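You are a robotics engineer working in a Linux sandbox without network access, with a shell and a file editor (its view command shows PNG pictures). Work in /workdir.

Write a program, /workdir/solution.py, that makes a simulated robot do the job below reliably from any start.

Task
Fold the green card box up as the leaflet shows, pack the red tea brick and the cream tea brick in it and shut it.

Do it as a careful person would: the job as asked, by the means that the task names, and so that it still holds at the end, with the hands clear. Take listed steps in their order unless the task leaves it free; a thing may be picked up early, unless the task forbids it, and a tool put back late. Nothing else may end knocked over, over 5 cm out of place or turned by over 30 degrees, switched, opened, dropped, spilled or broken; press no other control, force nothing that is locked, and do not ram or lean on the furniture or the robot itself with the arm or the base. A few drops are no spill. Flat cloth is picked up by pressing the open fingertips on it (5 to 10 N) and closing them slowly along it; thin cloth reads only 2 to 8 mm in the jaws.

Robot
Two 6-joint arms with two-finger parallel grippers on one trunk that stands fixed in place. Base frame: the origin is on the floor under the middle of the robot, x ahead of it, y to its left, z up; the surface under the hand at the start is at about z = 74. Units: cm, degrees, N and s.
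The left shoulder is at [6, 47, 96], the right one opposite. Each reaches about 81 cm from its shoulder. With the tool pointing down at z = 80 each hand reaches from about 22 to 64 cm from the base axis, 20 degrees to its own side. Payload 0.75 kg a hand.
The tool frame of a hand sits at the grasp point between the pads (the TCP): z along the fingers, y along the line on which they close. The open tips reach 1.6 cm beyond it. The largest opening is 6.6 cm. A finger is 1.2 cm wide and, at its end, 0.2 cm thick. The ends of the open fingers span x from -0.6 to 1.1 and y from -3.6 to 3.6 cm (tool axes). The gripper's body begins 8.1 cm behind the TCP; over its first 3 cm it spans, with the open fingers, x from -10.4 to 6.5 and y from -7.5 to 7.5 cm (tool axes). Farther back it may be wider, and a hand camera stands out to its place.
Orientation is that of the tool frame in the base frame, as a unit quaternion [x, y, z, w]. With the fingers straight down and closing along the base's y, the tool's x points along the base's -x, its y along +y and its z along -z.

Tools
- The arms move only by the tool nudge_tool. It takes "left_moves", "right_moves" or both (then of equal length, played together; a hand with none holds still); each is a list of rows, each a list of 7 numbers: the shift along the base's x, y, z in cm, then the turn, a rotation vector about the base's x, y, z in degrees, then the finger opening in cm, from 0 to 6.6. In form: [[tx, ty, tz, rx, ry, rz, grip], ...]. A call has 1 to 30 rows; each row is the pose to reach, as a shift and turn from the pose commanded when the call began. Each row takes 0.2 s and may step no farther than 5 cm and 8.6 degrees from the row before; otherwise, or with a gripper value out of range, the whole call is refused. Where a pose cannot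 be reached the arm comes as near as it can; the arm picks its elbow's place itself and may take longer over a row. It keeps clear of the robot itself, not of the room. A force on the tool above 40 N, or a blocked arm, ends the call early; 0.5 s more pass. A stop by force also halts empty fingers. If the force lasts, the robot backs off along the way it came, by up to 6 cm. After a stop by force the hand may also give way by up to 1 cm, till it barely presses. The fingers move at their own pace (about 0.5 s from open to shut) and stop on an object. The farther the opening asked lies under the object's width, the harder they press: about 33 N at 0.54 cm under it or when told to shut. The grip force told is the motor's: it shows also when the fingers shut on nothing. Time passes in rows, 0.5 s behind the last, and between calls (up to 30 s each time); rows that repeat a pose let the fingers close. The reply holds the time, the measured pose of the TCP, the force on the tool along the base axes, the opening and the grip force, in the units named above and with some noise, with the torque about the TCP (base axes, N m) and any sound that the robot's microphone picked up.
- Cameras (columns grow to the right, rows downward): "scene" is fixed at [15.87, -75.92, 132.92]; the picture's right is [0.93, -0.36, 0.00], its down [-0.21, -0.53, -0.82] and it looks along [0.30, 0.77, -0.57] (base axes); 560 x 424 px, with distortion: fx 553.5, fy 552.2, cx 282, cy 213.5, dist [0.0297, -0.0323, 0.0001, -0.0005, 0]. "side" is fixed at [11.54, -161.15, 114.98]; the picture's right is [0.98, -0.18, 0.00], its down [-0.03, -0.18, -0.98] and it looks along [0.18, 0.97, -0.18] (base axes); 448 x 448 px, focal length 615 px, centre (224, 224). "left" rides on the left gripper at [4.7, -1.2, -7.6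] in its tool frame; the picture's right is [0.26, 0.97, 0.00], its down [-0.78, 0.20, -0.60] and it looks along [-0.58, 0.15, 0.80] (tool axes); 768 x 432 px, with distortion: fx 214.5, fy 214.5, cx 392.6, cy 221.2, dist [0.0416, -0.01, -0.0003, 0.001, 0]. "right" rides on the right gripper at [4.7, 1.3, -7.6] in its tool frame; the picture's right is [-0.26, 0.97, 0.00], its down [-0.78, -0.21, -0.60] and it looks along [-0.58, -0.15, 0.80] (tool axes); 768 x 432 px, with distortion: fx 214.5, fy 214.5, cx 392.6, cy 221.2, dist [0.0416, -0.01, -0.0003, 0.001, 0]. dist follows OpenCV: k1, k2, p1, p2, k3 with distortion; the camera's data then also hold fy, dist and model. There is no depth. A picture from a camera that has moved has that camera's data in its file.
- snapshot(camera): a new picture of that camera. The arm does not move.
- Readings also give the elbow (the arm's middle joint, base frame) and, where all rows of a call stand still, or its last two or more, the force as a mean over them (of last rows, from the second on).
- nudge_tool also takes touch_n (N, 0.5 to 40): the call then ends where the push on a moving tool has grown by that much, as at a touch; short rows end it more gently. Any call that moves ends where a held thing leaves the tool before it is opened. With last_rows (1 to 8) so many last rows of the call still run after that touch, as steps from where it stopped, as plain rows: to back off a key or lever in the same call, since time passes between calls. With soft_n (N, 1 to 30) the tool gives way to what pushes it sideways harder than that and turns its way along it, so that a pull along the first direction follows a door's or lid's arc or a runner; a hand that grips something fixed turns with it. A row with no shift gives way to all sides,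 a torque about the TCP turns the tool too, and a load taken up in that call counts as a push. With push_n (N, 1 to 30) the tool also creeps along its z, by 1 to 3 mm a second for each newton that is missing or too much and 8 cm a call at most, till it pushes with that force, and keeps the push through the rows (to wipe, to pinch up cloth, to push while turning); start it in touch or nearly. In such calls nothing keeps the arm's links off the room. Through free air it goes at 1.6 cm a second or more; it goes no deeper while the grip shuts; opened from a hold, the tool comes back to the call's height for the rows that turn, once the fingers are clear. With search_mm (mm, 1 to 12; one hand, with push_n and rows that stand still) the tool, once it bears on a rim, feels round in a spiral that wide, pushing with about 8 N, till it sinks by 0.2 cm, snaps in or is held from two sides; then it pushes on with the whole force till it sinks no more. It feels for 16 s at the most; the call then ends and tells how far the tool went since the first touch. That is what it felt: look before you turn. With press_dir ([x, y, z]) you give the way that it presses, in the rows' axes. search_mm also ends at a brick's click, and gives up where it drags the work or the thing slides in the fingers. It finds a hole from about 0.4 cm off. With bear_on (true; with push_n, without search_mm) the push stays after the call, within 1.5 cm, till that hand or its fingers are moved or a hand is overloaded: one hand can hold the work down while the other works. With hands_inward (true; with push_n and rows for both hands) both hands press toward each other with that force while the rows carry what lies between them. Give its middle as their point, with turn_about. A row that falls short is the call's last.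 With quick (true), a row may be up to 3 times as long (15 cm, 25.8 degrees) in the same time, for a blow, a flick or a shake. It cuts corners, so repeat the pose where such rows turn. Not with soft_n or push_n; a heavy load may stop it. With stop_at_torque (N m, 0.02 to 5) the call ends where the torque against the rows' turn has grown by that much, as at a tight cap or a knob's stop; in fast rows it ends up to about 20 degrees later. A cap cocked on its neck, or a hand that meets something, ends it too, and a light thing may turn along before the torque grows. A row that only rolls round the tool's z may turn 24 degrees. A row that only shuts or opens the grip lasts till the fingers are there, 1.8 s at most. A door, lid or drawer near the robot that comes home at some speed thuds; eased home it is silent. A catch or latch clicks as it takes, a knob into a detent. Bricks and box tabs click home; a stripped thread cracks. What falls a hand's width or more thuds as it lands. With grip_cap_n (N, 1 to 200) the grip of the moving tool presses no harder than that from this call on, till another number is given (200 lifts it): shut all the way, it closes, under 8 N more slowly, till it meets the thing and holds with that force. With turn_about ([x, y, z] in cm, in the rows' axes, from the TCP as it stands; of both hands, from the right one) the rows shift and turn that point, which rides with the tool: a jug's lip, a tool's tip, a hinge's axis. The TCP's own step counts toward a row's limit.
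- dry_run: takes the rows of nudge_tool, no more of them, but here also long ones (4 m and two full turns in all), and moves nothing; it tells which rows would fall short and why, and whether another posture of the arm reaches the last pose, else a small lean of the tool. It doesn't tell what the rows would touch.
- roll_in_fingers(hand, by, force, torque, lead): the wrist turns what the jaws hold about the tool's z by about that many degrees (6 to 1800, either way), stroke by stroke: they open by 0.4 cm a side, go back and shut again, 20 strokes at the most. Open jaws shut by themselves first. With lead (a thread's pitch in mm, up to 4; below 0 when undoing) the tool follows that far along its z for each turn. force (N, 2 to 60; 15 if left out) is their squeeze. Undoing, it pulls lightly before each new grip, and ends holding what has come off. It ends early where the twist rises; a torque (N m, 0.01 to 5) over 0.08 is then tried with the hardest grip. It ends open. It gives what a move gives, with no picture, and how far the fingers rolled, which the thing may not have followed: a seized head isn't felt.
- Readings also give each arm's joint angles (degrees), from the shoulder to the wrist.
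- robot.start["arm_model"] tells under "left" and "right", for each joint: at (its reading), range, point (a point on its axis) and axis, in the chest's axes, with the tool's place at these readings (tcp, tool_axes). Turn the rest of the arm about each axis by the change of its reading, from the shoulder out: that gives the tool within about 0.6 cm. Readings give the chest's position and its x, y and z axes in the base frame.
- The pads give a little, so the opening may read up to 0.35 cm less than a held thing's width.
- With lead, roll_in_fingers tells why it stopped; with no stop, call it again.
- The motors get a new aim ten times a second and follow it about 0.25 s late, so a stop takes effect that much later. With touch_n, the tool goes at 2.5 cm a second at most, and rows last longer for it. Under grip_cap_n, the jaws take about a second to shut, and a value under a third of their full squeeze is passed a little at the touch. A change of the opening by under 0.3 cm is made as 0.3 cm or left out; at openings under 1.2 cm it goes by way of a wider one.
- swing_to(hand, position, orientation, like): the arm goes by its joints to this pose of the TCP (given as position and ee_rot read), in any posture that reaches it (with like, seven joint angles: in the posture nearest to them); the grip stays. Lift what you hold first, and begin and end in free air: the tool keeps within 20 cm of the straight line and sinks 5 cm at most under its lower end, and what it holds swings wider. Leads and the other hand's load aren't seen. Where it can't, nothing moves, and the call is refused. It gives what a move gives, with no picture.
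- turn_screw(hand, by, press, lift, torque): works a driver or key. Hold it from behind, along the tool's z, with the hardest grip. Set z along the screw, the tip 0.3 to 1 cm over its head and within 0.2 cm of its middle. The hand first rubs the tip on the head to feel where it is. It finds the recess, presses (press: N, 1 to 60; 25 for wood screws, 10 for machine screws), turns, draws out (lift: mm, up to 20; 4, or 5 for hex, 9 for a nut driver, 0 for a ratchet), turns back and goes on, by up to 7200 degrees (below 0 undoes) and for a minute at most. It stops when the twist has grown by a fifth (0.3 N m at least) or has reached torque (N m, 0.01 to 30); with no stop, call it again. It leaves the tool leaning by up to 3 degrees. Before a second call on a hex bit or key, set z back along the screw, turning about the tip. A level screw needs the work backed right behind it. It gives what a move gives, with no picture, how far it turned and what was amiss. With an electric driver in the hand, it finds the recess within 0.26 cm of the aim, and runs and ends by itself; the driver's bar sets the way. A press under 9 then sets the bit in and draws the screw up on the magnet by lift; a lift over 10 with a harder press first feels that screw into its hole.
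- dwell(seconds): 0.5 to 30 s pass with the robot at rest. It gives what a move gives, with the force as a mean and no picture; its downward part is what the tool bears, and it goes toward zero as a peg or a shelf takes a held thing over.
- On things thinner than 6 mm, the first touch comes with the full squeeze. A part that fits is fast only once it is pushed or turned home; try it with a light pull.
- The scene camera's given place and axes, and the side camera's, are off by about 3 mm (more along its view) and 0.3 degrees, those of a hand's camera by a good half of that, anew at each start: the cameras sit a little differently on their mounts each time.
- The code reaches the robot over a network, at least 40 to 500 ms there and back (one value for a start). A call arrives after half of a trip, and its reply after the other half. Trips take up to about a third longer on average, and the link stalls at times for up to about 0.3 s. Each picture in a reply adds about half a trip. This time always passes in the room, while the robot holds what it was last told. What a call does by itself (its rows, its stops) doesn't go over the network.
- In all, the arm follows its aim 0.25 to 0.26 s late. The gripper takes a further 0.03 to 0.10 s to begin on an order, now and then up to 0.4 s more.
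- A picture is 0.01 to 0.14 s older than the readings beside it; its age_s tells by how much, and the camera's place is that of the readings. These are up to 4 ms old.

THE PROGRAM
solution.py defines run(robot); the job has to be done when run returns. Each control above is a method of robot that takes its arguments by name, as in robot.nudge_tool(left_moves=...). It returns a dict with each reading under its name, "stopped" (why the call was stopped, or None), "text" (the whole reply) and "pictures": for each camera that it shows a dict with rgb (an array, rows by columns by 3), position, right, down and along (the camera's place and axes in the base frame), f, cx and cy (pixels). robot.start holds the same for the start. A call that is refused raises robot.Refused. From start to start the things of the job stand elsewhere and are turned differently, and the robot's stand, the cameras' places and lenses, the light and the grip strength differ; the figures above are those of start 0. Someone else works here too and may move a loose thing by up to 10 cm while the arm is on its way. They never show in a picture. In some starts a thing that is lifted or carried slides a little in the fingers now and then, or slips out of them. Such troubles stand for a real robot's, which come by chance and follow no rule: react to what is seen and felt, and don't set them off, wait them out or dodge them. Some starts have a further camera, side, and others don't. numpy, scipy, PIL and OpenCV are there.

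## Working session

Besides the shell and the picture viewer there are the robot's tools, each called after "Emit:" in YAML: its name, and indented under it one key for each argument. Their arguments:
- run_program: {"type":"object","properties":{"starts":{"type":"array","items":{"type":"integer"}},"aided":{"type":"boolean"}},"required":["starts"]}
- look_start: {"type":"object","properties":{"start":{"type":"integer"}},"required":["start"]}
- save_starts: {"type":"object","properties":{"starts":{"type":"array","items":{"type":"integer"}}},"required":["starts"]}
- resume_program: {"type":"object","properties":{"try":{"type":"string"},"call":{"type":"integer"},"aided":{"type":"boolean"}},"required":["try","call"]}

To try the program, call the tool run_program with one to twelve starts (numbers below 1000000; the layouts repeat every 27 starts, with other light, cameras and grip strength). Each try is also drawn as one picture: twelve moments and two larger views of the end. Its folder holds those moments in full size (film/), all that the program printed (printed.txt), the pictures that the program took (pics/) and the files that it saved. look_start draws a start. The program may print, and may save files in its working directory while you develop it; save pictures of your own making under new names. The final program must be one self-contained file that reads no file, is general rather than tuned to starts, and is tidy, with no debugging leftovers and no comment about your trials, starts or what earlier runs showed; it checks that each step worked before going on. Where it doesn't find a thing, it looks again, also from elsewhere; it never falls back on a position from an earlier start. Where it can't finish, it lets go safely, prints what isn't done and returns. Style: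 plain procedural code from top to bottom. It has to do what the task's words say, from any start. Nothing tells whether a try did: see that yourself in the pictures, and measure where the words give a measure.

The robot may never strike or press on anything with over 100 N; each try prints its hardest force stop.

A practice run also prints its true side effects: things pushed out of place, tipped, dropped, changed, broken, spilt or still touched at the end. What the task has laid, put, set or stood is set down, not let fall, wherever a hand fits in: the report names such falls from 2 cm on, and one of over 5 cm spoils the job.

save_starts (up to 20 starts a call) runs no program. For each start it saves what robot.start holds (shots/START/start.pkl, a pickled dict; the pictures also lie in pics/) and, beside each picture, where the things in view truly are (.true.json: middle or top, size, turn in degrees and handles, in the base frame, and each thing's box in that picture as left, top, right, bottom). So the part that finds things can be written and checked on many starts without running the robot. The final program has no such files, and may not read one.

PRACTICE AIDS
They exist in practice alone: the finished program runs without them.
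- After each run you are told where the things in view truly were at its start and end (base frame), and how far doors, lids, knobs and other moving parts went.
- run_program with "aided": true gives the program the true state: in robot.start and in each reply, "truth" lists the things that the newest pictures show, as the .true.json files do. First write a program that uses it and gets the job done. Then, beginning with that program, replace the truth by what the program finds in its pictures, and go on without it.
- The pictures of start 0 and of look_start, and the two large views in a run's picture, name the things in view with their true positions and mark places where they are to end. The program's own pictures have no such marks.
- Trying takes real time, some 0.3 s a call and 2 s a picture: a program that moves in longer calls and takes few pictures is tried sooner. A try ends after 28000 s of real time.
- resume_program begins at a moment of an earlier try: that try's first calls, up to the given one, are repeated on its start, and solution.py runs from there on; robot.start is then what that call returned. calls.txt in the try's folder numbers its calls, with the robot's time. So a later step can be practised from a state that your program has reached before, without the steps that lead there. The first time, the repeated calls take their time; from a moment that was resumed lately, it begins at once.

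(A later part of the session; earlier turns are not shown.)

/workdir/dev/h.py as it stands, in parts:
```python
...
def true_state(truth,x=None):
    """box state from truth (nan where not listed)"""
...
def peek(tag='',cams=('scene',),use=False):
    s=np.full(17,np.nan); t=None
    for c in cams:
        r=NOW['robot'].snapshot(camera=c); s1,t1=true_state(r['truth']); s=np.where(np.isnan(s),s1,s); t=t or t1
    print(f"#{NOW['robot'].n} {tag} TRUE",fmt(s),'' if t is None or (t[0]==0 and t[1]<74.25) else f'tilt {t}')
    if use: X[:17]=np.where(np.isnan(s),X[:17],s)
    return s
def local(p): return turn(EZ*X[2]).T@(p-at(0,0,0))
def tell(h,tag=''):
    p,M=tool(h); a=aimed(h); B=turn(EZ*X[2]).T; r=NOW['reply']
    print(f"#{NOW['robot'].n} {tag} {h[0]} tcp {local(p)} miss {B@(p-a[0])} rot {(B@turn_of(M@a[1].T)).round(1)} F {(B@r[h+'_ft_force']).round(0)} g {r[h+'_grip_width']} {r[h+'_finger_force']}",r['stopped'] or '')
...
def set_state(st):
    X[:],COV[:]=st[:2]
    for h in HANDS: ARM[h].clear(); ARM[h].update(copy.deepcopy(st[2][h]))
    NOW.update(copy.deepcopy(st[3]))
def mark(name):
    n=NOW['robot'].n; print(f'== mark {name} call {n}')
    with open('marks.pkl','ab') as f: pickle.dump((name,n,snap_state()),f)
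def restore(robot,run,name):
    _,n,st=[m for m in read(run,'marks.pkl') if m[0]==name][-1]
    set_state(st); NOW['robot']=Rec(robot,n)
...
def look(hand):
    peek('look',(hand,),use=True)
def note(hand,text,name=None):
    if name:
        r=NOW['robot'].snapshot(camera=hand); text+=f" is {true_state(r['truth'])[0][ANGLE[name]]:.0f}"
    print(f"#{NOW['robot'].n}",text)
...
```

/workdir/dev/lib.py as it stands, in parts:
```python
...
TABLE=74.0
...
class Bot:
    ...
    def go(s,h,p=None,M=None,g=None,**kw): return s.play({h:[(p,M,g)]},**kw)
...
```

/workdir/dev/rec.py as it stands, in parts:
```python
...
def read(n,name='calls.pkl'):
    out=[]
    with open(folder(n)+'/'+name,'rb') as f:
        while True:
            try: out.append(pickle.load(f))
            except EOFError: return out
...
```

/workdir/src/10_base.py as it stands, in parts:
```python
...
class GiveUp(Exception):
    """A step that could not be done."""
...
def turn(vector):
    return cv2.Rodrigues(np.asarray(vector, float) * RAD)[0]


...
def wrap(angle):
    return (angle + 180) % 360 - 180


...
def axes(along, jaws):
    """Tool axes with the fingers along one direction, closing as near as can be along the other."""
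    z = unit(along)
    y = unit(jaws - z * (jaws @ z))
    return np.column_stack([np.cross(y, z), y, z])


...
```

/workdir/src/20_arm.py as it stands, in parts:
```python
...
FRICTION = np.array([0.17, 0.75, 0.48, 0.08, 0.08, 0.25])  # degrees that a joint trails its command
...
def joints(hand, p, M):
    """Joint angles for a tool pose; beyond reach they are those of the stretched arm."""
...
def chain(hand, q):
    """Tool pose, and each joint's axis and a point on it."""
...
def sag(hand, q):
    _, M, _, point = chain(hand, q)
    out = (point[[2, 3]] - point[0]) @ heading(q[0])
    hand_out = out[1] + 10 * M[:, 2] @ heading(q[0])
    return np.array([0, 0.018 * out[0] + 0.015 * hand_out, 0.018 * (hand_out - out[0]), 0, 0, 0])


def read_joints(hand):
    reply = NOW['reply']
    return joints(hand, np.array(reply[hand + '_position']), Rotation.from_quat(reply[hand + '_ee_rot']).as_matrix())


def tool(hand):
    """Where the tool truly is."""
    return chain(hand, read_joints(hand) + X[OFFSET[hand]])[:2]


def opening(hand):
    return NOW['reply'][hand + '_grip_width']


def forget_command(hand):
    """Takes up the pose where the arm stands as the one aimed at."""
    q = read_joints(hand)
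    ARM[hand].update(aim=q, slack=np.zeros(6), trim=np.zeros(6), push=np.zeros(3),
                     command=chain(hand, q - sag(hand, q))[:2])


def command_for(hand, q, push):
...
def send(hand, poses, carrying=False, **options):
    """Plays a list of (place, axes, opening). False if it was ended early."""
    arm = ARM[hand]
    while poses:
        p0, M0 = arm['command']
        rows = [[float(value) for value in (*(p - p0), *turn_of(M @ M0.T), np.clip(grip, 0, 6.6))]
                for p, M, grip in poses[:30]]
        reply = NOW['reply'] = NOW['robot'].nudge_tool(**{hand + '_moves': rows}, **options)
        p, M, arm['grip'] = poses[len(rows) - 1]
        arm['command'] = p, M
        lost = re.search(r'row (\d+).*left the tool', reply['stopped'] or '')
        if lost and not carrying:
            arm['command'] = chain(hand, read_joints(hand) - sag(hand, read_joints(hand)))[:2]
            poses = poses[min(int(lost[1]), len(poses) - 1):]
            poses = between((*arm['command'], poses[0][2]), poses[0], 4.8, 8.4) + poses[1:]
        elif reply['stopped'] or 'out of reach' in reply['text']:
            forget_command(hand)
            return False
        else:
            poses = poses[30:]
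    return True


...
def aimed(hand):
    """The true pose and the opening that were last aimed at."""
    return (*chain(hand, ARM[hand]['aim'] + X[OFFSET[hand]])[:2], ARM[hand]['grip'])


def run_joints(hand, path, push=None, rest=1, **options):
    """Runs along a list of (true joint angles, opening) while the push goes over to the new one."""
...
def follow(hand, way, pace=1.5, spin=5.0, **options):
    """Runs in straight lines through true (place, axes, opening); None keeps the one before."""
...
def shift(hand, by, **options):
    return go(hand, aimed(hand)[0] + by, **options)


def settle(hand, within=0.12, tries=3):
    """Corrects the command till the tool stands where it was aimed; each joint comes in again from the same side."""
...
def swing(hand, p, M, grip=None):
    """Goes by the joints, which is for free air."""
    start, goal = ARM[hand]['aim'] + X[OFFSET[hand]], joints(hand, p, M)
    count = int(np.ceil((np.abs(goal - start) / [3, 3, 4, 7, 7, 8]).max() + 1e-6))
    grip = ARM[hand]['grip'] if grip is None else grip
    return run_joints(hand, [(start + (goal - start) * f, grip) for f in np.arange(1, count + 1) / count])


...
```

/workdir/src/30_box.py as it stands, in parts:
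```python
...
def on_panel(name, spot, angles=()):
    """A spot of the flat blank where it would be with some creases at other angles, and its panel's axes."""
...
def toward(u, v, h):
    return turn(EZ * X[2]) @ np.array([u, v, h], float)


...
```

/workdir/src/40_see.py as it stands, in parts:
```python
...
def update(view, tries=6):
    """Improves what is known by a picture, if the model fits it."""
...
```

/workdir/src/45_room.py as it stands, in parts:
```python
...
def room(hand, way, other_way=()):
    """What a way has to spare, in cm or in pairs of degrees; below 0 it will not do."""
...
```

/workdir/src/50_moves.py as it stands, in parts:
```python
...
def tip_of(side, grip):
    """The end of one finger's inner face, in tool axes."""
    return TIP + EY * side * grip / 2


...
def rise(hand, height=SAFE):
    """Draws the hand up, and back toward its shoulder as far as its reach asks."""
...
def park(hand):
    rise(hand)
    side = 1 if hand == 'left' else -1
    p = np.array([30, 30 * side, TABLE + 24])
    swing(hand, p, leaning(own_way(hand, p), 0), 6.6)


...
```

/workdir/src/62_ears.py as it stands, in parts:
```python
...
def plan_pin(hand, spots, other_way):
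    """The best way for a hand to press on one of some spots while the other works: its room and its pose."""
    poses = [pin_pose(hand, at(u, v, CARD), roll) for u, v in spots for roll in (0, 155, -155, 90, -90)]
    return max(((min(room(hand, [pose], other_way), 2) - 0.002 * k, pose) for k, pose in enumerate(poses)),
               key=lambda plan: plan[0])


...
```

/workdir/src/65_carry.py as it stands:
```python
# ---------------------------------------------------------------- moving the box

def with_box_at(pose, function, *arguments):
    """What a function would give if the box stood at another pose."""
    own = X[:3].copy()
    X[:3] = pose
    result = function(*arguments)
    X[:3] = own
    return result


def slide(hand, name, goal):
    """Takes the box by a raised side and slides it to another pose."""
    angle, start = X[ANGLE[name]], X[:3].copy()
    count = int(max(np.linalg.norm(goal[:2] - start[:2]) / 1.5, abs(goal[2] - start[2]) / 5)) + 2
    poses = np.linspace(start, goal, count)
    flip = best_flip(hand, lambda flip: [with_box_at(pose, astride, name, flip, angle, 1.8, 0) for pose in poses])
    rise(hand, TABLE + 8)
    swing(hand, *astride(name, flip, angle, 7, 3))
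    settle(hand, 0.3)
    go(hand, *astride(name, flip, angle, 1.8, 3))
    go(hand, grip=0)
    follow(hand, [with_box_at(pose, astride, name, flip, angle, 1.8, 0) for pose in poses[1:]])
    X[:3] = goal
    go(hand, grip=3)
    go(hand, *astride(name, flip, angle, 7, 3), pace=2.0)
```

```bash
cd /workdir; python - <<'E'
p='/workdir/src/20_arm.py'; s=open(p).read()
s=s.replace('''                     command=chain(hand, q - sag(hand, q))[:2])

''','''                     command=chain(hand, q - sag(hand, q))[:2], unsure=np.diag([0.5] * 3 + [0.8] * 3) ** 2)


def recall_command(hand):
    """After a move through free air: corrects the copy kept of the commanded pose by where the arm came to."""
    arm = ARM[hand]
    (p, M), read = arm['command'], read_joints(hand)
    q = joints(hand, p, M)
    _, _, axis, point = chain(hand, q)
    change = np.linalg.inv(np.vstack([np.cross(axis, p - point).T * RAD, M.T @ axis.T]))
    noise = np.diag(0.25 + FRICTION * (1.3 - np.abs(arm['slack']))) ** 2
    gain = arm['unsure'] @ change.T @ np.linalg.inv(change @ arm['unsure'] @ change.T + noise)
    step = gain @ wrap(read - q - sag(hand, read) + FRICTION * arm['slack'])
    arm['command'] = p + step[:3], M @ turn(step[3:])
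    arm['unsure'] = arm['unsure'] - gain @ change @ arm['unsure'] + np.diag([0.02] * 3 + [0.04] * 3) ** 2

''')
s=s.replace('''    return run_joints(hand, [(start + (goal - start) * f, grip) for f in np.arange(1, count + 1) / count])
''','''    ARM[hand]['trim'] = np.zeros(6)
    done = run_joints(hand, [(start + (goal - start) * f, grip) for f in np.arange(1, count + 1) / count], push=(0, 0, 0))
    if done:
        recall_command(hand)
    return done
''')
s=s.replace('''            arm['command'] = chain(hand, read_joints(hand) - sag(hand, read_joints(hand)))[:2]
''','''            kept = {key: arm[key] for key in ('aim', 'slack', 'push')}
            forget_command(hand)
            arm.update(kept)
''')
open(p,'w').write(s)
p='/workdir/dev/h.py'; s=open(p).read()
s=s.replace("ARM[h].update(copy.deepcopy(st[2][h]))","ARM[h].update({'unsure':np.eye(6)*0.2,**copy.deepcopy(st[2][h])})")
open(p,'w').write(s)
E
cat > dev/t9.py <<'E'
import sys; sys.path.insert(0,'/workdir/dev')
from h import *
st=[m for m in read(35,'marks.pkl') if m[0]=='ears'][-1][2]; set_state(st)
def pose(u,v,h,lean,tilt,flip,grip):
    M=turn(EZ*X[2])@turn(EY*lean)@turn(EX*tilt)@axes(-EZ,flip*EX)
    return at(u,v,h)-M@TIP,M,grip
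for P in ((39.4,14.6,-53),(41,12,-50),(43,9,-50),(42,8,-70),(42,5,-90)):
    X[:3]=P
    for tilt in (0,10,20,25,30,35):
        print(P,tilt,[[round(float(room('right',[pose(u,-2,h,lean,tilt,f,4)])),1) for u,h,lean in ((13,0,0),(12,0,42),(12,7,0),(5,7,0),(6.5,1,0))] for f in (1,-1)])
E
python dev/t9.py
```

```text
(39.4, 14.6, -53) 0 [[-7.3, -9.9, -4.2, -4.3, -6.9], [-7.3, -9.9, -4.2, -4.3, -6.9]]
(39.4, 14.6, -53) 10 [[-3.3, -2.1, -2.6, -4.3, -7.0], [-6.3, -3.2, -4.1, -4.3, -7.0]]
(39.4, 14.6, -53) 20 [[2.4, 0.2, 4.3, 0.9, -0.3], [1.7, 0.2, 4.4, -0.7, -1.4]]
(39.4, 14.6, -53) 25 [[3.9, -0.2, 5.8, 3.7, 1.8], [3.4, -0.1, 6.5, 2.8, 1.1]]
(39.4, 14.6, -53) 30 [[2.8, -0.7, 8.1, 5.4, 3.2], [3.3, -0.5, 8.0, 4.8, 2.7]]
(39.4, 14.6, -53) 35 [[1.5, -1.3, 8.5, 6.6, 2.5], [2.8, -1.0, 9.1, 6.2, 3.8]]
(41, 12, -50) 0 [[-7.3, -9.9, -4.1, -4.2, -6.9], [-7.3, -9.8, -4.2, -4.2, -6.9]]
(41, 12, -50) 10 [[-2.1, -4.0, -0.7, -4.2, -7.0], [-4.1, -5.5, -4.1, -4.2, -7.0]]
(41, 12, -50) 20 [[0.4, 0.2, 0.5, 3.6, 1.6], [2.4, 0.1, 5.3, 2.5, 0.8]]
(41, 12, -50) 25 [[1.7, -0.2, 1.6, 5.7, 3.4], [3.7, -0.1, 7.3, 5.0, 2.8]]
(41, 12, -50) 30 [[2.8, -0.7, 3.2, 7.2, 3.8], [3.3, -0.5, 8.7, 6.7, 4.2]]
(41, 12, -50) 35 [[1.5, -1.3, 5.9, 8.3, 2.5], [2.8, -1.0, 8.0, 7.9, 3.8]]
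(43, 9, -50) 0 [[-7.3, -9.9, -4.1, -4.2, -6.8], [-7.3, -9.8, -4.1, -4.2, -6.9]]
(43, 9, -50) 10 [[-2.8, -3.8, -2.4, -1.4, -2.0], [-1.6, -5.4, 0.6, -4.1, -4.2]]
(43, 9, -50) 20 [[-1.8, 0.2, -1.5, 2.5, 2.2], [3.5, 0.2, 6.6, 4.8, 2.7]]
(43, 9, -50) 25 [[-0.9, -0.2, -0.7, 3.9, 3.7], [3.7, -0.1, 8.4, 6.8, 4.4]]
(43, 9, -50) 30 [[0.6, -0.7, 0.5, 5.9, 3.8], [3.3, -0.5, 9.7, 8.3, 4.3]]
(43, 9, -50) 35 [[1.5, -1.3, 2.6, 8.2, 2.5], [2.8, -1.0, 6.8, 8.9, 3.8]]
(42, 8, -70) 0 [[2.6, 1.2, 4.8, -4.0, -3.4], [1.7, 1.2, 3.8, -4.1, -6.8]]
(42, 8, -70) 10 [[5.0, 0.9, 9.0, 3.8, 2.7], [4.9, 0.7, 8.3, 2.8, 1.9]]
(42, 8, -70) 20 [[4.4, 0.2, 11.4, 7.4, 5.4], [4.2, 0.2, 11.2, 6.9, 5.2]]
(42, 8, -70) 25 [[4.0, -0.2, 11.0, 8.6, 5.0], [3.7, -0.1, 10.7, 8.2, 4.7]]
(42, 8, -70) 30 [[2.8, -0.7, 9.8, 8.1, 3.8], [3.3, -0.5, 10.3, 9.2, 4.3]]
(42, 8, -70) 35 [[1.5, -1.3, 8.5, 6.8, 2.5], [2.8, -1.0, 9.6, 9.8, 3.8]]
(42, 5, -90) 0 [[5.4, 1.2, 10.9, 3.9, 3.3], [5.4, 1.2, 10.5, 3.2, 2.8]]
(42, 5, -90) 10 [[5.0, 0.9, 10.6, 6.9, 5.7], [4.9, 0.7, 11.9, 6.5, 5.3]]
(42, 5, -90) 20 [[4.4, 0.2, 8.4, 8.4, 5.4], [4.2, 0.2, 11.2, 8.4, 5.2]]
(42, 5, -90) 25 [[4.0, -7.8, 7.5, 7.5, 5.0], [3.7, -6.6, 10.7, 9.1, 4.7]]
(42, 5, -90) 30 [[2.8, -14.0, 6.4, 6.4, 3.8], [3.3, -14.9, 10.3, 9.5, 4.3]]
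(42, 5, -90) 35 [[1.5, -7.7, 5.3, 5.3, 2.5], [2.8, -8.4, 9.8, 9.7, 3.8]]
```

```bash
cd /workdir; cp src/60_fold.py dev/old_60_fold.py; cat > src/60_fold.py <<'E'
# ---------------------------------------------------------------- folding panels that lie on the table

# panel: the middle of its crease, the way out to its edge, its width
STRIPS = {'flap': ((-23.8, 0), (-1, 0), 3.2), 'inner': ((11.36, 0), (1, 0), 4.39)}
for tag, sign in SIGN.items():
    STRIPS['side' + tag] = ((0, sign * 7.65), (0, sign), 4.15)
    STRIPS['wing' + tag] = ((-18.4, sign * 7.2), (0, sign), 3.35)
MOST_LEAN = 42


def ray(angle):
    return np.array([np.cos(angle * RAD), np.sin(angle * RAD)])


def slope(name):
    """The angle between a panel and the table."""
    return sum(X[ANGLE[part]] for part in (('front', 'top', 'inner') if name == 'inner' else (name,)))


def across(out, lean, style):
    """Tool axes with the jaws across a crease. The fingers lean inward, and tilt along the crease as the style says."""
    (cos, sin), (flip, tilt) = ray(lean), style
    opens = out * cos + EZ * sin
    return turn(opens * tilt) @ axes(out * sin - EZ * cos, flip * opens)


def corner(style):
    """How much lower than the middle of a tilted fingertip its corner lies."""
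    return 0.5 * abs(np.sin(style[1] * RAD))


def straddle(name, style, inset, lean, grip, lift=0.0):
    """Tool pose with one fingertip on the card inside a crease and the other, leaning up from it, outside."""
    (u, v), out, _ = STRIPS[name]
    out = toward(*out, 0)
    M = across(out, lean, style)
    height = CARD + lift + 0.2 * max(np.sin(lean * RAD), 0)
    return at(u, v, height) - out * inset - M @ tip_of(-style[0], grip) - across(out, lean, (1, 0))[:, 2] * corner(style), M, grip


def astride(name, style, angle, radius, grip):
    """Tool pose with the fingers on either face of a panel, their tips at a radius from its crease."""
    (u, v), out, _ = STRIPS[name]
    out, (cos, sin) = toward(*out, 0), ray(angle)
    M = across(out, angle - 90, style)
    return at(u, v, CARD / 2) + (out * cos + EZ * sin) * (radius + corner(style)) - M @ TIP, M, grip


def best_style(hand, way_for):
    """The way round of the jaws and the least tilt that leave a way room enough: that room, and the style."""
    best = None
    for tilt in (0, 10, -10, 18, -18, 25, -25, 32, -32):
        for flip in (1, -1):
            spare = min(room(hand, way_for((flip, tilt))), 1.5) - 0.02 * abs(tilt)
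            best = (spare, (flip, tilt)) if best is None or spare > best[0] else best
        if best[0] > 1.3 - 0.02 * abs(tilt):
            break
    return best


def fingertip(hand, side):
    p, M = tool(hand)
    return p + M @ tip_of(side, opening(hand))


def feel_flat_edge(hand, name, style, inset, grip):
    """Rolls on the outer fingertip, which stands on the table, till the inner one lands. Gives that lean."""
    lean, lowest = -(CARD / grip) / RAD - 3, np.inf
    for _ in range(9):
        ARM[hand]['spot'] = tip_of(0, grip)
        go(hand, *straddle(name, style, inset, lean, grip, -CARD - grip * np.sin(lean * RAD)), push=-EZ * 6)
        height = fingertip(hand, style[0])[2]
        if height > lowest + 0.025:
            break
        lean, lowest = lean + 1, min(lowest, height)
    return lean - max(height - lowest, 0) / grip / RAD


def prise(hand, name, style):
    """Grips from the card inside the crease to the panel's edge, and turns the hand up about the inner fingertip."""
    (u, v), out, width = STRIPS[name]
    out, rest, flip = toward(*out, 0), slope(name), style[0]
    flat = rest < 4
    inset = min(5.8 - width * np.cos(rest * RAD), 1.2 + rest / 16)
    lean, span = -5.5 if flat else -1, inset + width * np.cos(rest * RAD)
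    go(hand, *straddle(name, style, inset, lean, span + 0.7, width * np.sin(rest * RAD) + 0.9), pace=2.0)
    settle(hand)
    if flat:
        lean = feel_flat_edge(hand, name, style, inset, span + 0.7)
    ARM[hand]['spot'] = tip_of(-flip, span)
    go(hand, *straddle(name, style, inset, lean, span + 0.7), push=-EZ * 3, rest=0)
    go(hand, push=-EZ * 16, rest=0)
    lean -= 0.45
    go(hand, *straddle(name, style, inset, lean, span - 0.2)[:2], width - 1.4, push=-EZ * 17 - out * 3,
       grip_cap_n=14 if rest < 20 else 12)
    caught=(opening(hand), round(fingertip(hand,flip)[2]-fingertip(hand,-flip)[2],2))
    follow(hand, [(*straddle(name, style, inset, lean + (MOST_LEAN - lean) * f, span - 0.2 + (width - span) * f)[:2], None)
                  for f in np.linspace(0, 1, 10)[1:]], spin=6)
    note(hand, f'prise {name} rest {rest:.0f} a {inset:.1f} lean {lean:.1f} span {span:.2f} got {caught}->{opening(hand)} f {NOW["reply"][hand+"_finger_force"]}', name)
    inset = (at(u, v, 0) - fingertip(hand, -flip)) @ out
    follow(hand, [straddle(name, style, inset, lean, grip) for lean, grip in
                  zip(np.linspace(MOST_LEAN, 30, 5), np.linspace(opening(hand), 6.2, 5))],
           push=-EZ * 5, grip_cap_n=200, rest=0)
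    follow(hand, [straddle(name, style, inset, 30, 6.2, 0.5)], push=(0, 0, 0), rest=0)
    follow(hand, [straddle(name, style, inset, 30, 6.2, 5), over(name, style)], pace=2.0, spin=7)


def over(name, style):
    return straddle(name, style, 3.0, 0, 6.6, 6)


def bend(hand, name, style, goal):
    """Pinches a raised panel by its faces and turns it about its crease."""
    width, rest = STRIPS[name][2], slope(name)
    start = max(rest, 38)
    radius = max(1.1, 1.2 / np.tan(rest * RAD) + 0.3)
    goal = goal if radius < 1.4 else min(goal, 125)
    follow(hand, [astride(name, style, start, width + 2.5, 2.0), astride(name, style, rest, width + 0.5, 2.0)], pace=2.0, spin=7)
    settle(hand, 0.2)
    go(hand, *astride(name, style, start, radius, 2.0))
    go(hand, grip=0)
    ARM[hand]['spot'] = TIP + EZ * radius
    caught=opening(hand)
    follow(hand, [astride(name, style, angle, radius, 0) for angle in np.linspace(start, goal, 18)], push=-EZ * 7, spin=7, rest=15)
    note(hand, f'bend {name} rest {rest:.0f} r {radius:.1f} got {caught}->{opening(hand)} F {NOW["reply"][hand+"_ft_force"]} want {goal}', name)
    back = 0.6 * goal - 3
    follow(hand, [astride(name, style, angle, radius, 0) for angle in np.linspace(goal, back, 9)], push=(0, 0, 0), spin=8, rest=0)
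    go(hand, grip=2.4)
    follow(hand, [astride(name, style, back, width + 1, 2.4), over(name, style)], pace=2.0, spin=7)


def strip_way(name, style):
    return [astride(name, style, angle, 1.5, 0) for angle in (40, 65, 90, 115, 140)] + [straddle(name, style, 1.2, -5, 6)]


def fold_strip(hand, name, goal, enough):
    """Bends a panel up to an angle, so that it springs back to no less than enough."""
    style = best_style(hand, lambda style: strip_way(name, style))[1]
    rise(hand, TABLE + 9)
    swing(hand, *over(name, style))
    for attempt in range(6):
        look(hand)
        if slope(name) >= enough:
            return
        if slope(name) < 33:
            prise(hand, name, style)
        else:
            bend(hand, name, style, goal)
    raise GiveUp(f'the {name} is not folded')
E
python - <<'E'
p='/workdir/src/65_carry.py'; s=open(p).read()
s=s.replace("flip = best_flip(hand, lambda flip: [with_box_at(pose, astride, name, flip, angle, 1.8, 0) for pose in poses])","flip = best_style(hand, lambda style: [with_box_at(pose, astride, name, style, angle, 1.8, 0) for pose in poses])[1]").replace('flip','style')
open(p,'w').write(s)
p='/workdir/dev/h.py'; s=open(p).read()
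s=s.replace('''text+=f" is {true_state(r['truth'])[0][ANGLE[name]]:.0f}"''','''t=true_state(r['truth'])[0]; text+=" is "+"/".join(f"{t[ANGLE[n]]:.0f}" for n in (('front','top','inner') if name=='inner' else (name,)))''')
open(p,'w').write(s)
E
cat > src/70_front.py <<'E'
# ---------------------------------------------------------------- the double front wall

def rolling(style, front, curl):
    """Tool pose with the inner fingertip on the inner wall's outer face, and the push that this takes."""
    angles, total = dict(front=front, top=curl, inner=curl), front + 2 * curl
    lean = np.interp(total, (70, 190), (38, 0))
    edge, own = on_panel('inner', (15.75, 0), angles)
    cos, sin = ray(max(total, 110 - lean))
    tip = edge - own[:, 2] * (CARD / 2 + np.interp(total, (150, 200), (0.2, 0))) - toward(cos, 0, sin) * (1.1 - corner(style))
    grip = np.interp(total, (110, 190), (0, 4.4)) if total < 200 else (at(7.06, 0, 0) - tip) @ toward(1, 0, 0)
    M = across(toward(1, 0, 0), -lean, style)
    tip[2] = max(tip[2], TABLE + 0.2 + corner(style))
    return tip - M @ tip_of(-style[0], grip), M, grip
E
cat > solution.py <<'E'
import sys; sys.path.insert(0,'/workdir/dev')
from h import *
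def run(robot):
    restore(robot,35,'ears'); look('left')
    fold_strip('left','side-',140,70)
    slide('left','side-',np.array([41.5,11.5,-50.])); look('left'); park('left')
    h='right'
    spare,style=best_style(h,lambda s:[straddle('inner',s,1.2,l,5) for l in (-5,20,42)]); print(spare,style)
    swing(h,*over('inner',style)); look(h); mark('before')
    for k in range(3):
        prise(h,'inner',style); look(h)
        if slope('inner')>12: break
    mark('prised')
E
cat > dev/t9.py <<'E'
import sys; sys.path.insert(0,'/workdir/dev')
from h import *
st=[m for m in read(35,'marks.pkl') if m[0]=='ears'][-1][2]; set_state(st); X[:3]=41.5,11.5,-50
print(best_style('right',lambda s:[straddle('inner',s,1.2,l,5) for l in (-5,20,42)]))
S=[(f,12) for f in (0,15,30,50,70,90)]+[(90,c) for c in (25,35,45,55,65,75,90)]
sp,style=best_style('right',lambda s:[rolling(s,*a) for a in S]); print(sp,style)
for a in S:
    p,M,g=rolling(style,*a); print(a,local(p+M@tip_of(-style[0],g)),local(p+M@tip_of(style[0],g)),turn(EZ*X[2]).T@M[:,2])
sp,pose=plan_pin('left',[(-2,0),(-5,0),(-9,0),(-14,0)],[rolling(style,*a) for a in S]); print(sp,local(pose[0]),pose[1])
E
python dev/t9.py
```

```text
(np.float64(-2.5025708911187787), (1, 32))
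-0.0157722066314131 (-1, 32)
(0, 12) [15.26 -0.    0.82] [15.26 -0.    0.82] [-0.52  0.53 -0.67]
(15, 12) [14.59  0.    3.  ] [14.59  0.    3.  ] [-0.52  0.53 -0.67]
(30, 12) [13.37 -0.    4.93] [13.37 -0.    4.93] [-0.52  0.53 -0.67]
(50, 12) [11.08 -0.    6.87] [11.08 -0.    6.87] [-0.51  0.53 -0.68]
(70, 12) [ 8.53 -0.    7.89] [ 8.53 -0.    7.89] [-0.43  0.53 -0.73]
(90, 12) [5.78 0.   7.97] [5.98 0.   7.88] [-0.35  0.53 -0.77]
(90, 25) [ 4.39 -0.    7.17] [ 5.97 -0.    6.72] [-0.23  0.53 -0.82]
(90, 35) [ 3.61 -0.    6.17] [ 6.32 -0.    5.71] [-0.14  0.53 -0.84]
(90, 45) [ 3.22 -0.    4.93] [ 7.07 -0.    4.72] [-0.05  0.53 -0.85]
(90, 55) [ 3.3  -0.    3.65] [7.06 0.   3.65] [-0.    0.53 -0.85]
(90, 65) [ 3.75 -0.    2.56] [ 7.06 -0.    2.56] [-0.    0.53 -0.85]
(90, 75) [ 4.54 -0.    1.69] [ 7.06 -0.    1.69] [-0.    0.53 -0.85]
(90, 90) [ 6.1  -0.    1.02] [ 7.06 -0.    1.02] [-0.    0.53 -0.85]
1.968 [-14.3   -0.19   2.01] [[ 0.95 -0.31  0.  ]
 [-0.31 -0.95  0.  ]
 [ 0.    0.   -1.  ]]
```

```bash
cd /workdir; cat > dev/t9.py <<'E'
import sys; sys.path.insert(0,'/workdir/dev')
from h import *
st=[m for m in read(35,'marks.pkl') if m[0]=='ears'][-1][2]; set_state(st)
S=[(f,12) for f in (0,30,70,90)]+[(90,c) for c in (35,55,90)]
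f=lambda r:f'{r[0]:.1f}{r[1]}'
for P in ((41.5,11.5,-50),(41.5,11.5,-65),(44,8,-50),(44,8,-60),(47,5,-50),(47,5,-60),(42,8,-70),(42,5,-90),(36,18,-50)):
    X[:3]=P
    print(P,[f(best_style(h,lambda s:[straddle('inner',s,1.2,l,5) for l in (-5,20,42)]))+' roll '+f(best_style(h,lambda s:[rolling(s,*a) for a in S])) for h in HANDS])
X[:3]=41.5,11.5,-50
for style in ((1,25),(-1,25),(1,32),(-1,32)):
  for l in (-5,42):
    w=straddle('inner',style,1.2,l,5); pts=w[0]+BODY_POINTS@w[1].T; print(style,l,joints('right',*w[:2]).round(),pts[:,2].min()-74)
E
python dev/t9.py
```

```text
(41.5, 11.5, -50) ['-7.3(-1, 0) roll -8.7(-1, 0)', '-2.5(1, 32) roll -0.0(-1, 32)']
(41.5, 11.5, -65) ['-7.3(-1, 0) roll -8.8(-1, 0)', '-5.7(1, 32) roll 0.6(-1, 25)']
(44, 8, -50) ['-7.3(-1, 0) roll -8.7(-1, 0)', '-0.7(-1, 32) roll -0.0(-1, 32)']
(44, 8, -60) ['-7.3(-1, 0) roll -8.7(-1, 0)', '-1.2(1, 32) roll 0.6(-1, 25)']
(47, 5, -50) ['-7.4(-1, 0) roll -8.6(-1, 0)', '0.4(-1, 32) roll -0.0(-1, 32)']
(47, 5, -60) ['-7.4(-1, 0) roll -8.6(-1, 0)', '0.0(1, 32) roll 0.6(-1, 25)']
(42, 8, -70) ['-7.3(-1, 0) roll -8.7(-1, 0)', '-1.7(1, 32) roll 1.1(-1, 18)']
(42, 5, -90) ['-7.3(-1, 0) roll -8.7(-1, 0)', '-2.8(1, 32) roll 1.3(-1, 10)']
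(36, 18, -50) ['1.3(-1, -10) roll -8.9(-1, 0)', '-8.7(-1, 0) roll -2.1(-1, 32)']
(1, 25) -5 [  48.   59.   57.    2.   39. -172.] 4.768964312054877
(1, 25) 42 [  63.   77.   24.  -49.   73. -154.] 2.790499904043017
(-1, 25) -5 [48. 60. 54.  2. 41.  8.] 4.432156254724603
(-1, 25) 42 [ 63.  83.  12. -48.  78.  21.] 2.927639036340267
(1, 32) -5 [  48.   55.   67.   -0.   26. -170.] 3.1586672984406476
(1, 32) 42 [  63.   68.   46.  -57.   60. -142.] 2.137213761380451
(-1, 32) -5 [48. 56. 64. -0. 28. 10.] 3.840179881847021
(-1, 32) 42 [ 63.  69.  42. -56.  62.  36.] 2.412878492775434
```

```bash
cd /workdir; cat >> src/70_front.py <<'E'


def on_edge(style, angle, back=0.0):
    """Tool pose with the outer fingertip against the front panel's edge, the panel raised as a whole to an angle."""
    M = across(toward(1, 0, 0), -15, style)
    cos, sin = ray(angle)
    return at(6.92 + 8.83 * cos + back, 0, 8.83 * sin + corner(style)) - M @ tip_of(style[0], 5), M, 5.0
E
cat > solution.py <<'E'
import sys; sys.path.insert(0,'/workdir/dev')
from h import *
def run(robot):
    restore(robot,35,'ears'); look('left')
    slide('left','side-',np.array([42,11,-55.])); look('left')
    h='right'
    S=[(f,12) for f in (30,70,90)]+[(90,c) for c in (35,55,90)]
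    way=lambda s:[on_edge(s,a) for a in (0,45)]+[rolling(s,*a) for a in S]
    spare,style=best_style(h,way); sp,pose=plan_pin('left',[(-3,0),(-9,0),(-14,0)],way(style)); print(spare,style,sp,local(pose[0]))
    pin('left',pose,16); tell('left','pin')
    p,M,g=on_edge(style,0,0.7); swing(h,p+EZ*6,M,g); look(h); mark('before')
    p,M,g=on_edge(style,0,0.7); go(h,p+EZ*0.8); settle(h)
    ARM[h]['spot']=tip_of(style[0],g)
    go(h,p,push=-EZ*3); tell(h,'down'); print(local(fingertip(h,style[0])))
    go(h,*on_edge(style,0),push=toward(-9,0,-1.5)); tell(h,'in'); print(local(fingertip(h,style[0])))
    for a in (5,10,20,30,45):
        c,s=ray(a)
        go(h,*on_edge(style,a),push=toward(-8*c-2.5*s,0,-8*s+2.5*c),pace=0.6); tell(h,f'up {a}'); print('   ',local(fingertip(h,style[0])),end=' '); peek('',(h,))
    mark('lifted')
    go(h,push=(0,0,0)); shift(h,toward(3,0,3)); look(h); tell('left'); mark('released')
E
```

```text
(no output)
```

Emit:
resume_program:
  try: "runs/035_start20"
  call: 237
  aided: true

```text
start 20: the program ran to its end; ended at 480 s after 32 calls; force stops 0; side effects: brick box lid is still touched; picture: runs/036_start20/film.png
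truly, at the start (base frame, cm): green card box middle [40.9, 8.6, 74.1], turned 14.0 degrees; tea brick middle [40.4, -22.4, 74.8], turned -54.0 degrees; green card box inside top [40.9, 8.8, 74.3], turned 14.0 degrees; tea brick middle [54.5, -25.3, 74.8], turned -113.0 degrees; green card box inner wall middle [44.2, -4.7, 74.1], turned to 0.0 degrees (shut 90.0, open 0.0); green card box left side middle [31.5, 6.4, 74.1], turned to 0.0 degrees (shut 90.0, open 0.0); green card box left front ear middle [33.7, -2.5, 74.1], turned to -0.0 degrees (shut 90.0, open 0.0); green card box wall top middle [43.6, -2.4, 74.1], turned to -0.0 degrees (shut 90.0, open 0.0); green card box left back ear middle [29.4, 15.0, 74.1], turned to 0.0 degrees (shut 90.0, open 0.0); green card box front wall middle [43.1, -0.1, 74.1], turned to -0.0 degrees (shut 90.0, open 0.0); green card box back wall middle [38.8, 17.4, 74.1], turned to -0.0 degrees (shut 90.0, open 0.0); green card box left lid wing middle [28.3, 23.8, 74.1], turned to 0.0 degrees (shut 90.0, open 0.0); green card box right front ear middle [52.5, 2.1, 74.1], turned to -0.0 degrees (shut 90.0, open 0.0); green card box lid middle [36.8, 25.6, 74.1], turned to 0.0 degrees (shut 90.0, open 0.0); green card box right side middle [50.4, 10.9, 74.1], turned to 0.0 degrees (shut 90.0, open 0.0); green card box right back ear middle [48.3, 19.6, 74.1], turned to 0.0 degrees (shut 90.0, open 0.0)
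truly, at the end (base frame, cm): green card box middle [42.1, 11.1, 74.2], turned 36.0 degrees; tea brick middle [40.4, -22.4, 74.8], turned -54.0 degrees; green card box inside top [42.0, 11.2, 74.3], turned 36.0 degrees; tea brick middle [54.5, -25.3, 74.8], turned -113.0 degrees; green card box lid middle [31.9, 25.2, 74.1], turned to 0.5 degrees (shut 90.0, open 0.0); green card box back wall middle [36.8, 18.4, 74.2], turned to -0.6 degrees (shut 90.0, open 0.0); green card box left lid wing middle [24.6, 20.3, 74.2], turned to 0.1 degrees (shut 90.0, open 0.0); green card box left back ear middle [33.3, 13.4, 76.6], turned to 78.4 degrees (shut 90.0, open 0.0); green card box right lid wing middle [38.8, 30.5, 74.2], turned to 0.1 degrees (shut 90.0, open 0.0); green card box inner wall middle [50.0, 0.2, 76.1], turned to 1.2 degrees (shut 90.0, open 0.0); green card box right back ear middle [42.9, 20.4, 76.8], turned to 77.5 degrees (shut 90.0, open 0.0); green card box lid flap middle [27.2, 31.7, 74.1], turned to 0.0 degrees (shut 90.0, open 0.0); green card box wall top middle [48.6, 2.0, 75.4], turned to 1.1 degrees (shut 90.0, open 0.0); green card box front wall middle [47.3, 3.9, 74.7], turned to 16.2 degrees (shut 90.0, open 0.0); green card box left front ear middle [41.8, 2.1, 76.6], turned to 78.7 degrees (shut 90.0, open 0.0); green card box right front ear middle [51.2, 8.6, 76.9], turned to 71.9 degrees (shut 90.0, open 0.0)
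truly, parts that move: green card box inner wall turns from 90 (shut) to 0 (open) degrees: 0 at the start, 0 to 10.9 on the way, 1.2 at the end; green card box left side turns from 90 (shut) to 0 (open) degrees: 0 at the start, 0 to 81.1 on the way, 80.4 at the end; green card box left front ear turns from 90 (shut) to 0 (open) degrees: -0 at the start, -0.9 to 145.7 on the way, 78.7 at the end; green card box wall top turns from 90 (shut) to 0 (open) degrees: -0 at the start, -0.1 to 12.3 on the way, 1.1 at the end; green card box left back ear turns from 90 (shut) to 0 (open) degrees: 0 at the start, -1.6 to 145 on the way, 78.4 at the end; green card box front wall turns from 90 (shut) to 0 (open) degrees: -0 at the start, -2.8 to 40.1 on the way, 16.2 at the end; green card box back wall turns from 90 (shut) to 0 (open) degrees: -0 at the start, -0.6 to 5.2 on the way, -0.6 at the end; green card box left lid wing turns from 90 (shut) to 0 (open) degrees: 0 at the start, 0 to 0.1 on the way, 0.1 at the end
#238 look TRUE (39.42,14.60,-53.0) s+=72 fe+=72 be+=78 s-=80 fe-=79 be-=78 
#246 look TRUE (42.00,11.02,-54.4) s+=72 fe+=72 be+=78 s-=80 fe-=79 be-=78 
0.86 (-1, 32) 1.978 [-14.28  -0.22   2.01]
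#250 pin l tcp [-14.67  -0.34   2.02] miss [-0.39 -0.13  0.01] rot [-0.2  0.4 -0.2] F [-3. -1. 25.] g 0.0 26.0 
#252 look TRUE (42.00,11.01,-54.5) fe+=72 be+=78 fe-=79 be-=78 
== mark before call 252
#255 down r tcp [14.37 -0.72  2.28] miss [-0.09 -0.09 -0.24] rot [-0.5  0.2  0.3] F [-0. -1.  4.] g 4.99 0.0 
[16.34 -0.1   0.02]
#256 in r tcp [13.57 -0.83  2.3 ] miss [-0.2  -0.2  -0.22] rot [-0.7  0.3  0.2] F [10. -9.  1.] g 5.11 3.4 
[15.59 -0.22  0.02]
#257 up 5 r tcp [13.55 -0.77  2.99] miss [-0.18 -0.15 -0.29] rot [-0.7  0.   0.7] F [ 8. -2. -3.] g 5.11 4.2 
    [15.58 -0.15  0.72] #258  TRUE (42.03,11.11,-54.1) fe+=72 be+=78 fe-=79 be-=78 tilt (2, 74.4)
#259 up 10 r tcp [13.53 -0.62  3.8 ] miss [-0.1   0.   -0.25] rot [-0.4  0.2  0.2] F [ 6.  3. -3.] g 5.11 3.3 
    [15.56 -0.    1.53] #260  TRUE (42.06,11.11,-54.1) back=2 fe+=72 be+=78 fe-=79 be-=78 tilt (3, 74.6)
#261 up 20 r tcp [13.31 -0.62  5.35] miss [ 0.08  0.   -0.18] rot [-0.3 -0.1  0.3] F [ 8.  1. -2.] g 5.11 3.3 
    [15.35  0.    3.09] #262  TRUE (42.06,11.14,-53.9) front=5 top=3 inner=3 back=4 fe+=72 be+=78 fe-=79 be-=78 tilt (5, 74.8)
#263 up 30 r tcp [12.24 -0.7   6.23] miss [-0.34 -0.08 -0.7 ] rot [-0.4 -0.   0.5] F [ 7.  2. -2.] g 5.07 2.3 
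    [14.25 -0.08  3.97] #264  TRUE (42.06,11.11,-54.1) front=16 top=12 inner=11 back=2 fe+=72 be+=78 fe-=79 be-=78 tilt (2, 74.4)
#265 up 45 r tcp [ 9.33 -1.49  7.22] miss [-1.85 -0.87 -1.54] rot [-1.8  0.3  1.6] F [ 3.  1. -2.] g 5.03 1.1 
    [11.3  -0.88  4.94] #266  TRUE (42.06,11.11,-54.1) front=40 top=9 inner=8 back=4 fe+=72 be+=78 fe-=79 be-=78 tilt (4, 74.7)
== mark lifted call 266
#269 look TRUE (42.06,11.11,-54.1) front=16 fe+=72 be+=78 fe-=79 be-=78 
#269  l tcp [-14.65  -0.32   2.02] miss [-0.4  -0.07  0.01] rot [-0.4  0.3 -0.1] F [-2. -1. 24.] g 0.0 25.4 
== mark released call 269
```

```bash
cd /workdir; cat > solution.py <<'E'
import sys; sys.path.insert(0,'/workdir/dev')
from h import *
def run(robot):
    restore(robot,36,'released'); h='right'; style=(-1,32)
    f0=X[ANGLE['front']]
    p,M,g=rolling(style,f0,1)
    go(h,p+toward(2.5,0,3),M,g); go(h,p+toward(2.0,0,-0.5)); settle(h,0.2)
    ARM[h]['spot']=TIP
    last=(f0,1)
    for f,c,F in ((30,8,(-4,1)),(50,10,(-4,1)),(70,12,(-4,0)),(90,12,(-4,-0.5)),(90,25,(-5,-4)),(90,35,(-3,-6)),(90,45,(-1,-8)),(90,55,(0,-8)),(90,65,(0,-7)),(90,77,(0,-4)),(90,90,(0,-1))):
        way=[rolling(style,*a) for a in np.linspace(last,(f,c),4)[1:]]; last=f,c
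        ARM[h]['spot']=tip_of(-style[0],way[-1][2])
        follow(h,way,push=toward(F[0],0,F[1]),pace=0.8); tell(h,f'{f},{c}'); print('   ',local(fingertip(h,-style[0])),[v for k,v in NOW['reply'].items() if 'sound' in k or 'hear' in k],end=' '); peek('',(h,'left'))
    mark('rolled')
    go(h,grip=0,push=(0,0,0),rest=3); tell(h,'squeeze'); print(NOW['reply']['text'][-500:]); peek('',(h,'left'))
    go(h,grip=4); shift(h,-aimed(h)[1][:,2]*8); peek('',(h,'left','scene'),use=True); mark('front')
E
```

```text
(no output)
```

Emit:
resume_program:
  try: "runs/036_start20"
  call: 269
  aided: true

```text
start 20: the program ran to its end; ended at 526 s after 45 calls; force stops 0; side effects: brick box front is still touched; brick box inner is still touched; brick box lid is still touched; picture: runs/037_start20/film.png
truly, at the start (base frame, cm): green card box middle [40.9, 8.6, 74.1], turned 14.0 degrees; tea brick middle [40.4, -22.4, 74.8], turned -54.0 degrees; green card box inside top [40.9, 8.8, 74.3], turned 14.0 degrees; tea brick middle [54.5, -25.3, 74.8], turned -113.0 degrees; green card box inner wall middle [44.2, -4.7, 74.1], turned to 0.0 degrees (shut 90.0, open 0.0); green card box left side middle [31.5, 6.4, 74.1], turned to 0.0 degrees (shut 90.0, open 0.0); green card box left front ear middle [33.7, -2.5, 74.1], turned to -0.0 degrees (shut 90.0, open 0.0); green card box wall top middle [43.6, -2.4, 74.1], turned to -0.0 degrees (shut 90.0, open 0.0); green card box left back ear middle [29.4, 15.0, 74.1], turned to 0.0 degrees (shut 90.0, open 0.0); green card box front wall middle [43.1, -0.1, 74.1], turned to -0.0 degrees (shut 90.0, open 0.0); green card box back wall middle [38.8, 17.4, 74.1], turned to -0.0 degrees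 (shut 90.0, open 0.0); green card box left lid wing middle [28.3, 23.8, 74.1], turned to 0.0 degrees (shut 90.0, open 0.0); green card box right front ear middle [52.5, 2.1, 74.1], turned to -0.0 degrees (shut 90.0, open 0.0); green card box lid middle [36.8, 25.6, 74.1], turned to 0.0 degrees (shut 90.0, open 0.0); green card box right side middle [50.4, 10.9, 74.1], turned to 0.0 degrees (shut 90.0, open 0.0); green card box right back ear middle [48.3, 19.6, 74.1], turned to 0.0 degrees (shut 90.0, open 0.0)
truly, at the end (base frame, cm): green card box middle [40.0, 8.6, 77.4], turned 31.0 degrees; tea brick middle [40.4, -22.4, 74.8], turned -54.0 degrees; green card box inside top [39.9, 8.8, 77.5], turned 31.0 degrees; tea brick middle [54.5, -25.3, 74.8], turned -113.0 degrees; green card box inner wall middle [42.6, 4.3, 82.5], turned to 5.0 degrees (shut 90.0, open 0.0); green card box lid middle [31.4, 23.2, 74.2], turned to 12.1 degrees (shut 90.0, open 0.0); green card box wall top middle [43.7, 2.5, 83.7], turned to 129.0 degrees (shut 90.0, open 0.0); green card box front wall middle [43.6, 2.7, 81.8], turned to 56.6 degrees (shut 90.0, open 0.0); green card box left front ear middle [35.6, 2.1, 81.4], turned to 143.1 degrees (shut 90.0, open 0.0); green card box back wall middle [35.7, 16.0, 74.6], turned to 7.7 degrees (shut 90.0, open 0.0); green card box right lid wing middle [38.8, 27.9, 74.2], turned to 0.1 degrees (shut 90.0, open 0.0); green card box right front ear middle [47.9, 9.4, 81.4], turned to 142.9 degrees (shut 90.0, open 0.0); green card box lid flap middle [27.3, 30.1, 74.1], turned to 0.2 degrees (shut 90.0, open 0.0); green card box right back ear middle [41.7, 18.5, 77.7], turned to 77.4 degrees (shut 90.0, open 0.0); green card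 box left side middle [32.4, 4.8, 79.2], turned to 64.3 degrees (shut 90.0, open 0.0); green card box left lid wing middle [23.8, 18.9, 74.2], turned to 0.1 degrees (shut 90.0, open 0.0)
truly, parts that move: green card box inner wall turns from 90 (shut) to 0 (open) degrees: 0 at the start, 0 to 12 on the way, 5 at the end; green card box left side turns from 90 (shut) to 0 (open) degrees: 0 at the start, 0 to 80.4 on the way, 64.3 at the end; green card box left front ear turns from 90 (shut) to 0 (open) degrees: -0 at the start, -0 to 170.8 on the way, 143.1 at the end; green card box wall top turns from 90 (shut) to 0 (open) degrees: -0 at the start, -0 to 143.2 on the way, 129 at the end; green card box left back ear turns from 90 (shut) to 0 (open) degrees: 0 at the start, 0 to 78.5 on the way, 78.4 at the end; green card box front wall turns from 90 (shut) to 0 (open) degrees: -0 at the start, -0 to 108.2 on the way, 56.6 at the end; green card box back wall turns from 90 (shut) to 0 (open) degrees: -0 at the start, -0.6 to 7.7 on the way, 7.7 at the end; green card box left lid wing turns from 90 (shut) to 0 (open) degrees: 0 at the start, 0 to 0.1 on the way, 0.1 at the end
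(5, 74.8)
#285 90,25 r tcp [ 5.96 -0.91  7.95] miss [ 0.33 -0.29 -0.6 ] rot [-0.7  0.3  0. ] F [ 6. -3.  3.] g 1.64 0.1 
    [ 4.71 -0.3   6.58] [] #287  TRUE (42.06,11.11,-54.1) front=102 top=16 inner=11 fe+=136 be+=78 fe-=137 be-=78 tilt (1, 74.3)
#288 90,35 r tcp [ 5.45 -0.95  7.04] miss [ 0.21 -0.32 -0.54] rot [-0.7  0.4 -0.2] F [ 4. -3.  5.] g 2.73 0.1 
    [ 3.82 -0.33  5.63] [] #290  TRUE (42.07,11.10,-54.0) front=106 top=32 inner=12 fe+=145 be+=78 s-=67 fe-=145 be-=78 
#291 90,45 r tcp [ 5.15 -0.96  6.06] miss [-0.09 -0.34 -0.42] rot [-1.   0.4  0.7] F [ 2. -2.  6.] g 3.86 0.6 
    [ 3.11 -0.39  4.52] [] #293  TRUE (42.07,11.10,-54.0) front=108 top=54 inner=12 fe+=149 be+=78 s-=64 fe-=149 be-=78 
#294 90,55 r tcp [ 5.02 -1.03  4.7 ] miss [-0.16 -0.41 -0.62] rot [-1.2  0.3  0.7] F [ 1. -1.  6.] g 3.74 0.5 
    [ 3.13 -0.46  3.03] [] #296  TRUE (42.07,11.10,-54.0) front=108 top=85 inner=10 fe+=166 be+=78 s-=64 fe-=166 be-=78 
#297 90,65 r tcp [ 5.1  -1.33  3.42] miss [-0.3 -0.7 -0.8] rot [-1.6 -0.3  1. ] F [1. 0. 7.] g 3.16 2.7 
    [ 3.52 -0.78  1.73] [] #299  TRUE (42.07,11.10,-54.0) front=108 top=110 inner=10 fe+=171 be+=78 s-=64 fe-=171 be-=78 
#301 90,77 r tcp [ 6.19 -0.73  3.09] miss [ 0.3  -0.11 -0.13] rot [-0.5  0.4 -0.2] F [ 1. -0.  9.] g 2.22 10.8 
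    [ 5.07 -0.12  1.43] [] #303  TRUE (42.39,11.41,-52.7) front=88 top=139 inner=6 fe+=164 be+=78 s-=64 fe-=164 be-=78 
#304 90,90 r tcp [ 6.17 -0.6   3.1 ] miss [-0.41  0.03  0.42] rot [ 0.2  0.3 -0.1] F [-1.  2.  4.] g 2.15 31.3 
    [5.09 0.03 1.45] [] #306  TRUE (42.41,11.50,-52.4) front=88 top=143 inner=3 fe+=164 be+=78 s-=64 fe-=164 be-=78 
== mark rolled call 306
#307 squeeze r tcp [ 6.14 -0.49  3.2 ] miss [-0.44  0.14  0.52] rot [0.5 0.4 0. ] F [ 0. -1.  2.] g 2.15 30.2 
ion: [45.34, 5.44, 77.03]
right_ee_rot: [-0.313, 0.909, 0.068, 0.267]
right_ft_force: [-0.5, -0.9, 1.8]
right_mean force: [-0.79, -0.53, 1.63]
right_wrist_torque: [0.4, 0.36, 0.09]
right_grip_width: 2.15
right_finger_force: 30.2
right_joint angles: [56.8, 58.0, 0.0, 57.4, -20.7, 36.7, 32.3]
right_elbow: [21.7, -23.11, 106.79]
right joints allow a turn about the tool's z of: [140.0, -200.0]
chest position: [-0.02, -0.02, 96.0]
chest axes: [[1.0, 0.0, 0.0001], [0.0, 1.0, 0.0], [-0.0001, 0.0, 1.0]]
#309  TRUE (42.46,11.55,-52.2) front=87 top=143 inner=3 fe+=164 be+=78 s-=64 fe-=164 be-=78 
#314  TRUE (40.03,8.67,-58.8) front=57 top=129 inner=5 back=8 lid=12 fe+=143 be+=77 s-=64 fe-=143 tilt (20, 77.4)
== mark front call 314
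```

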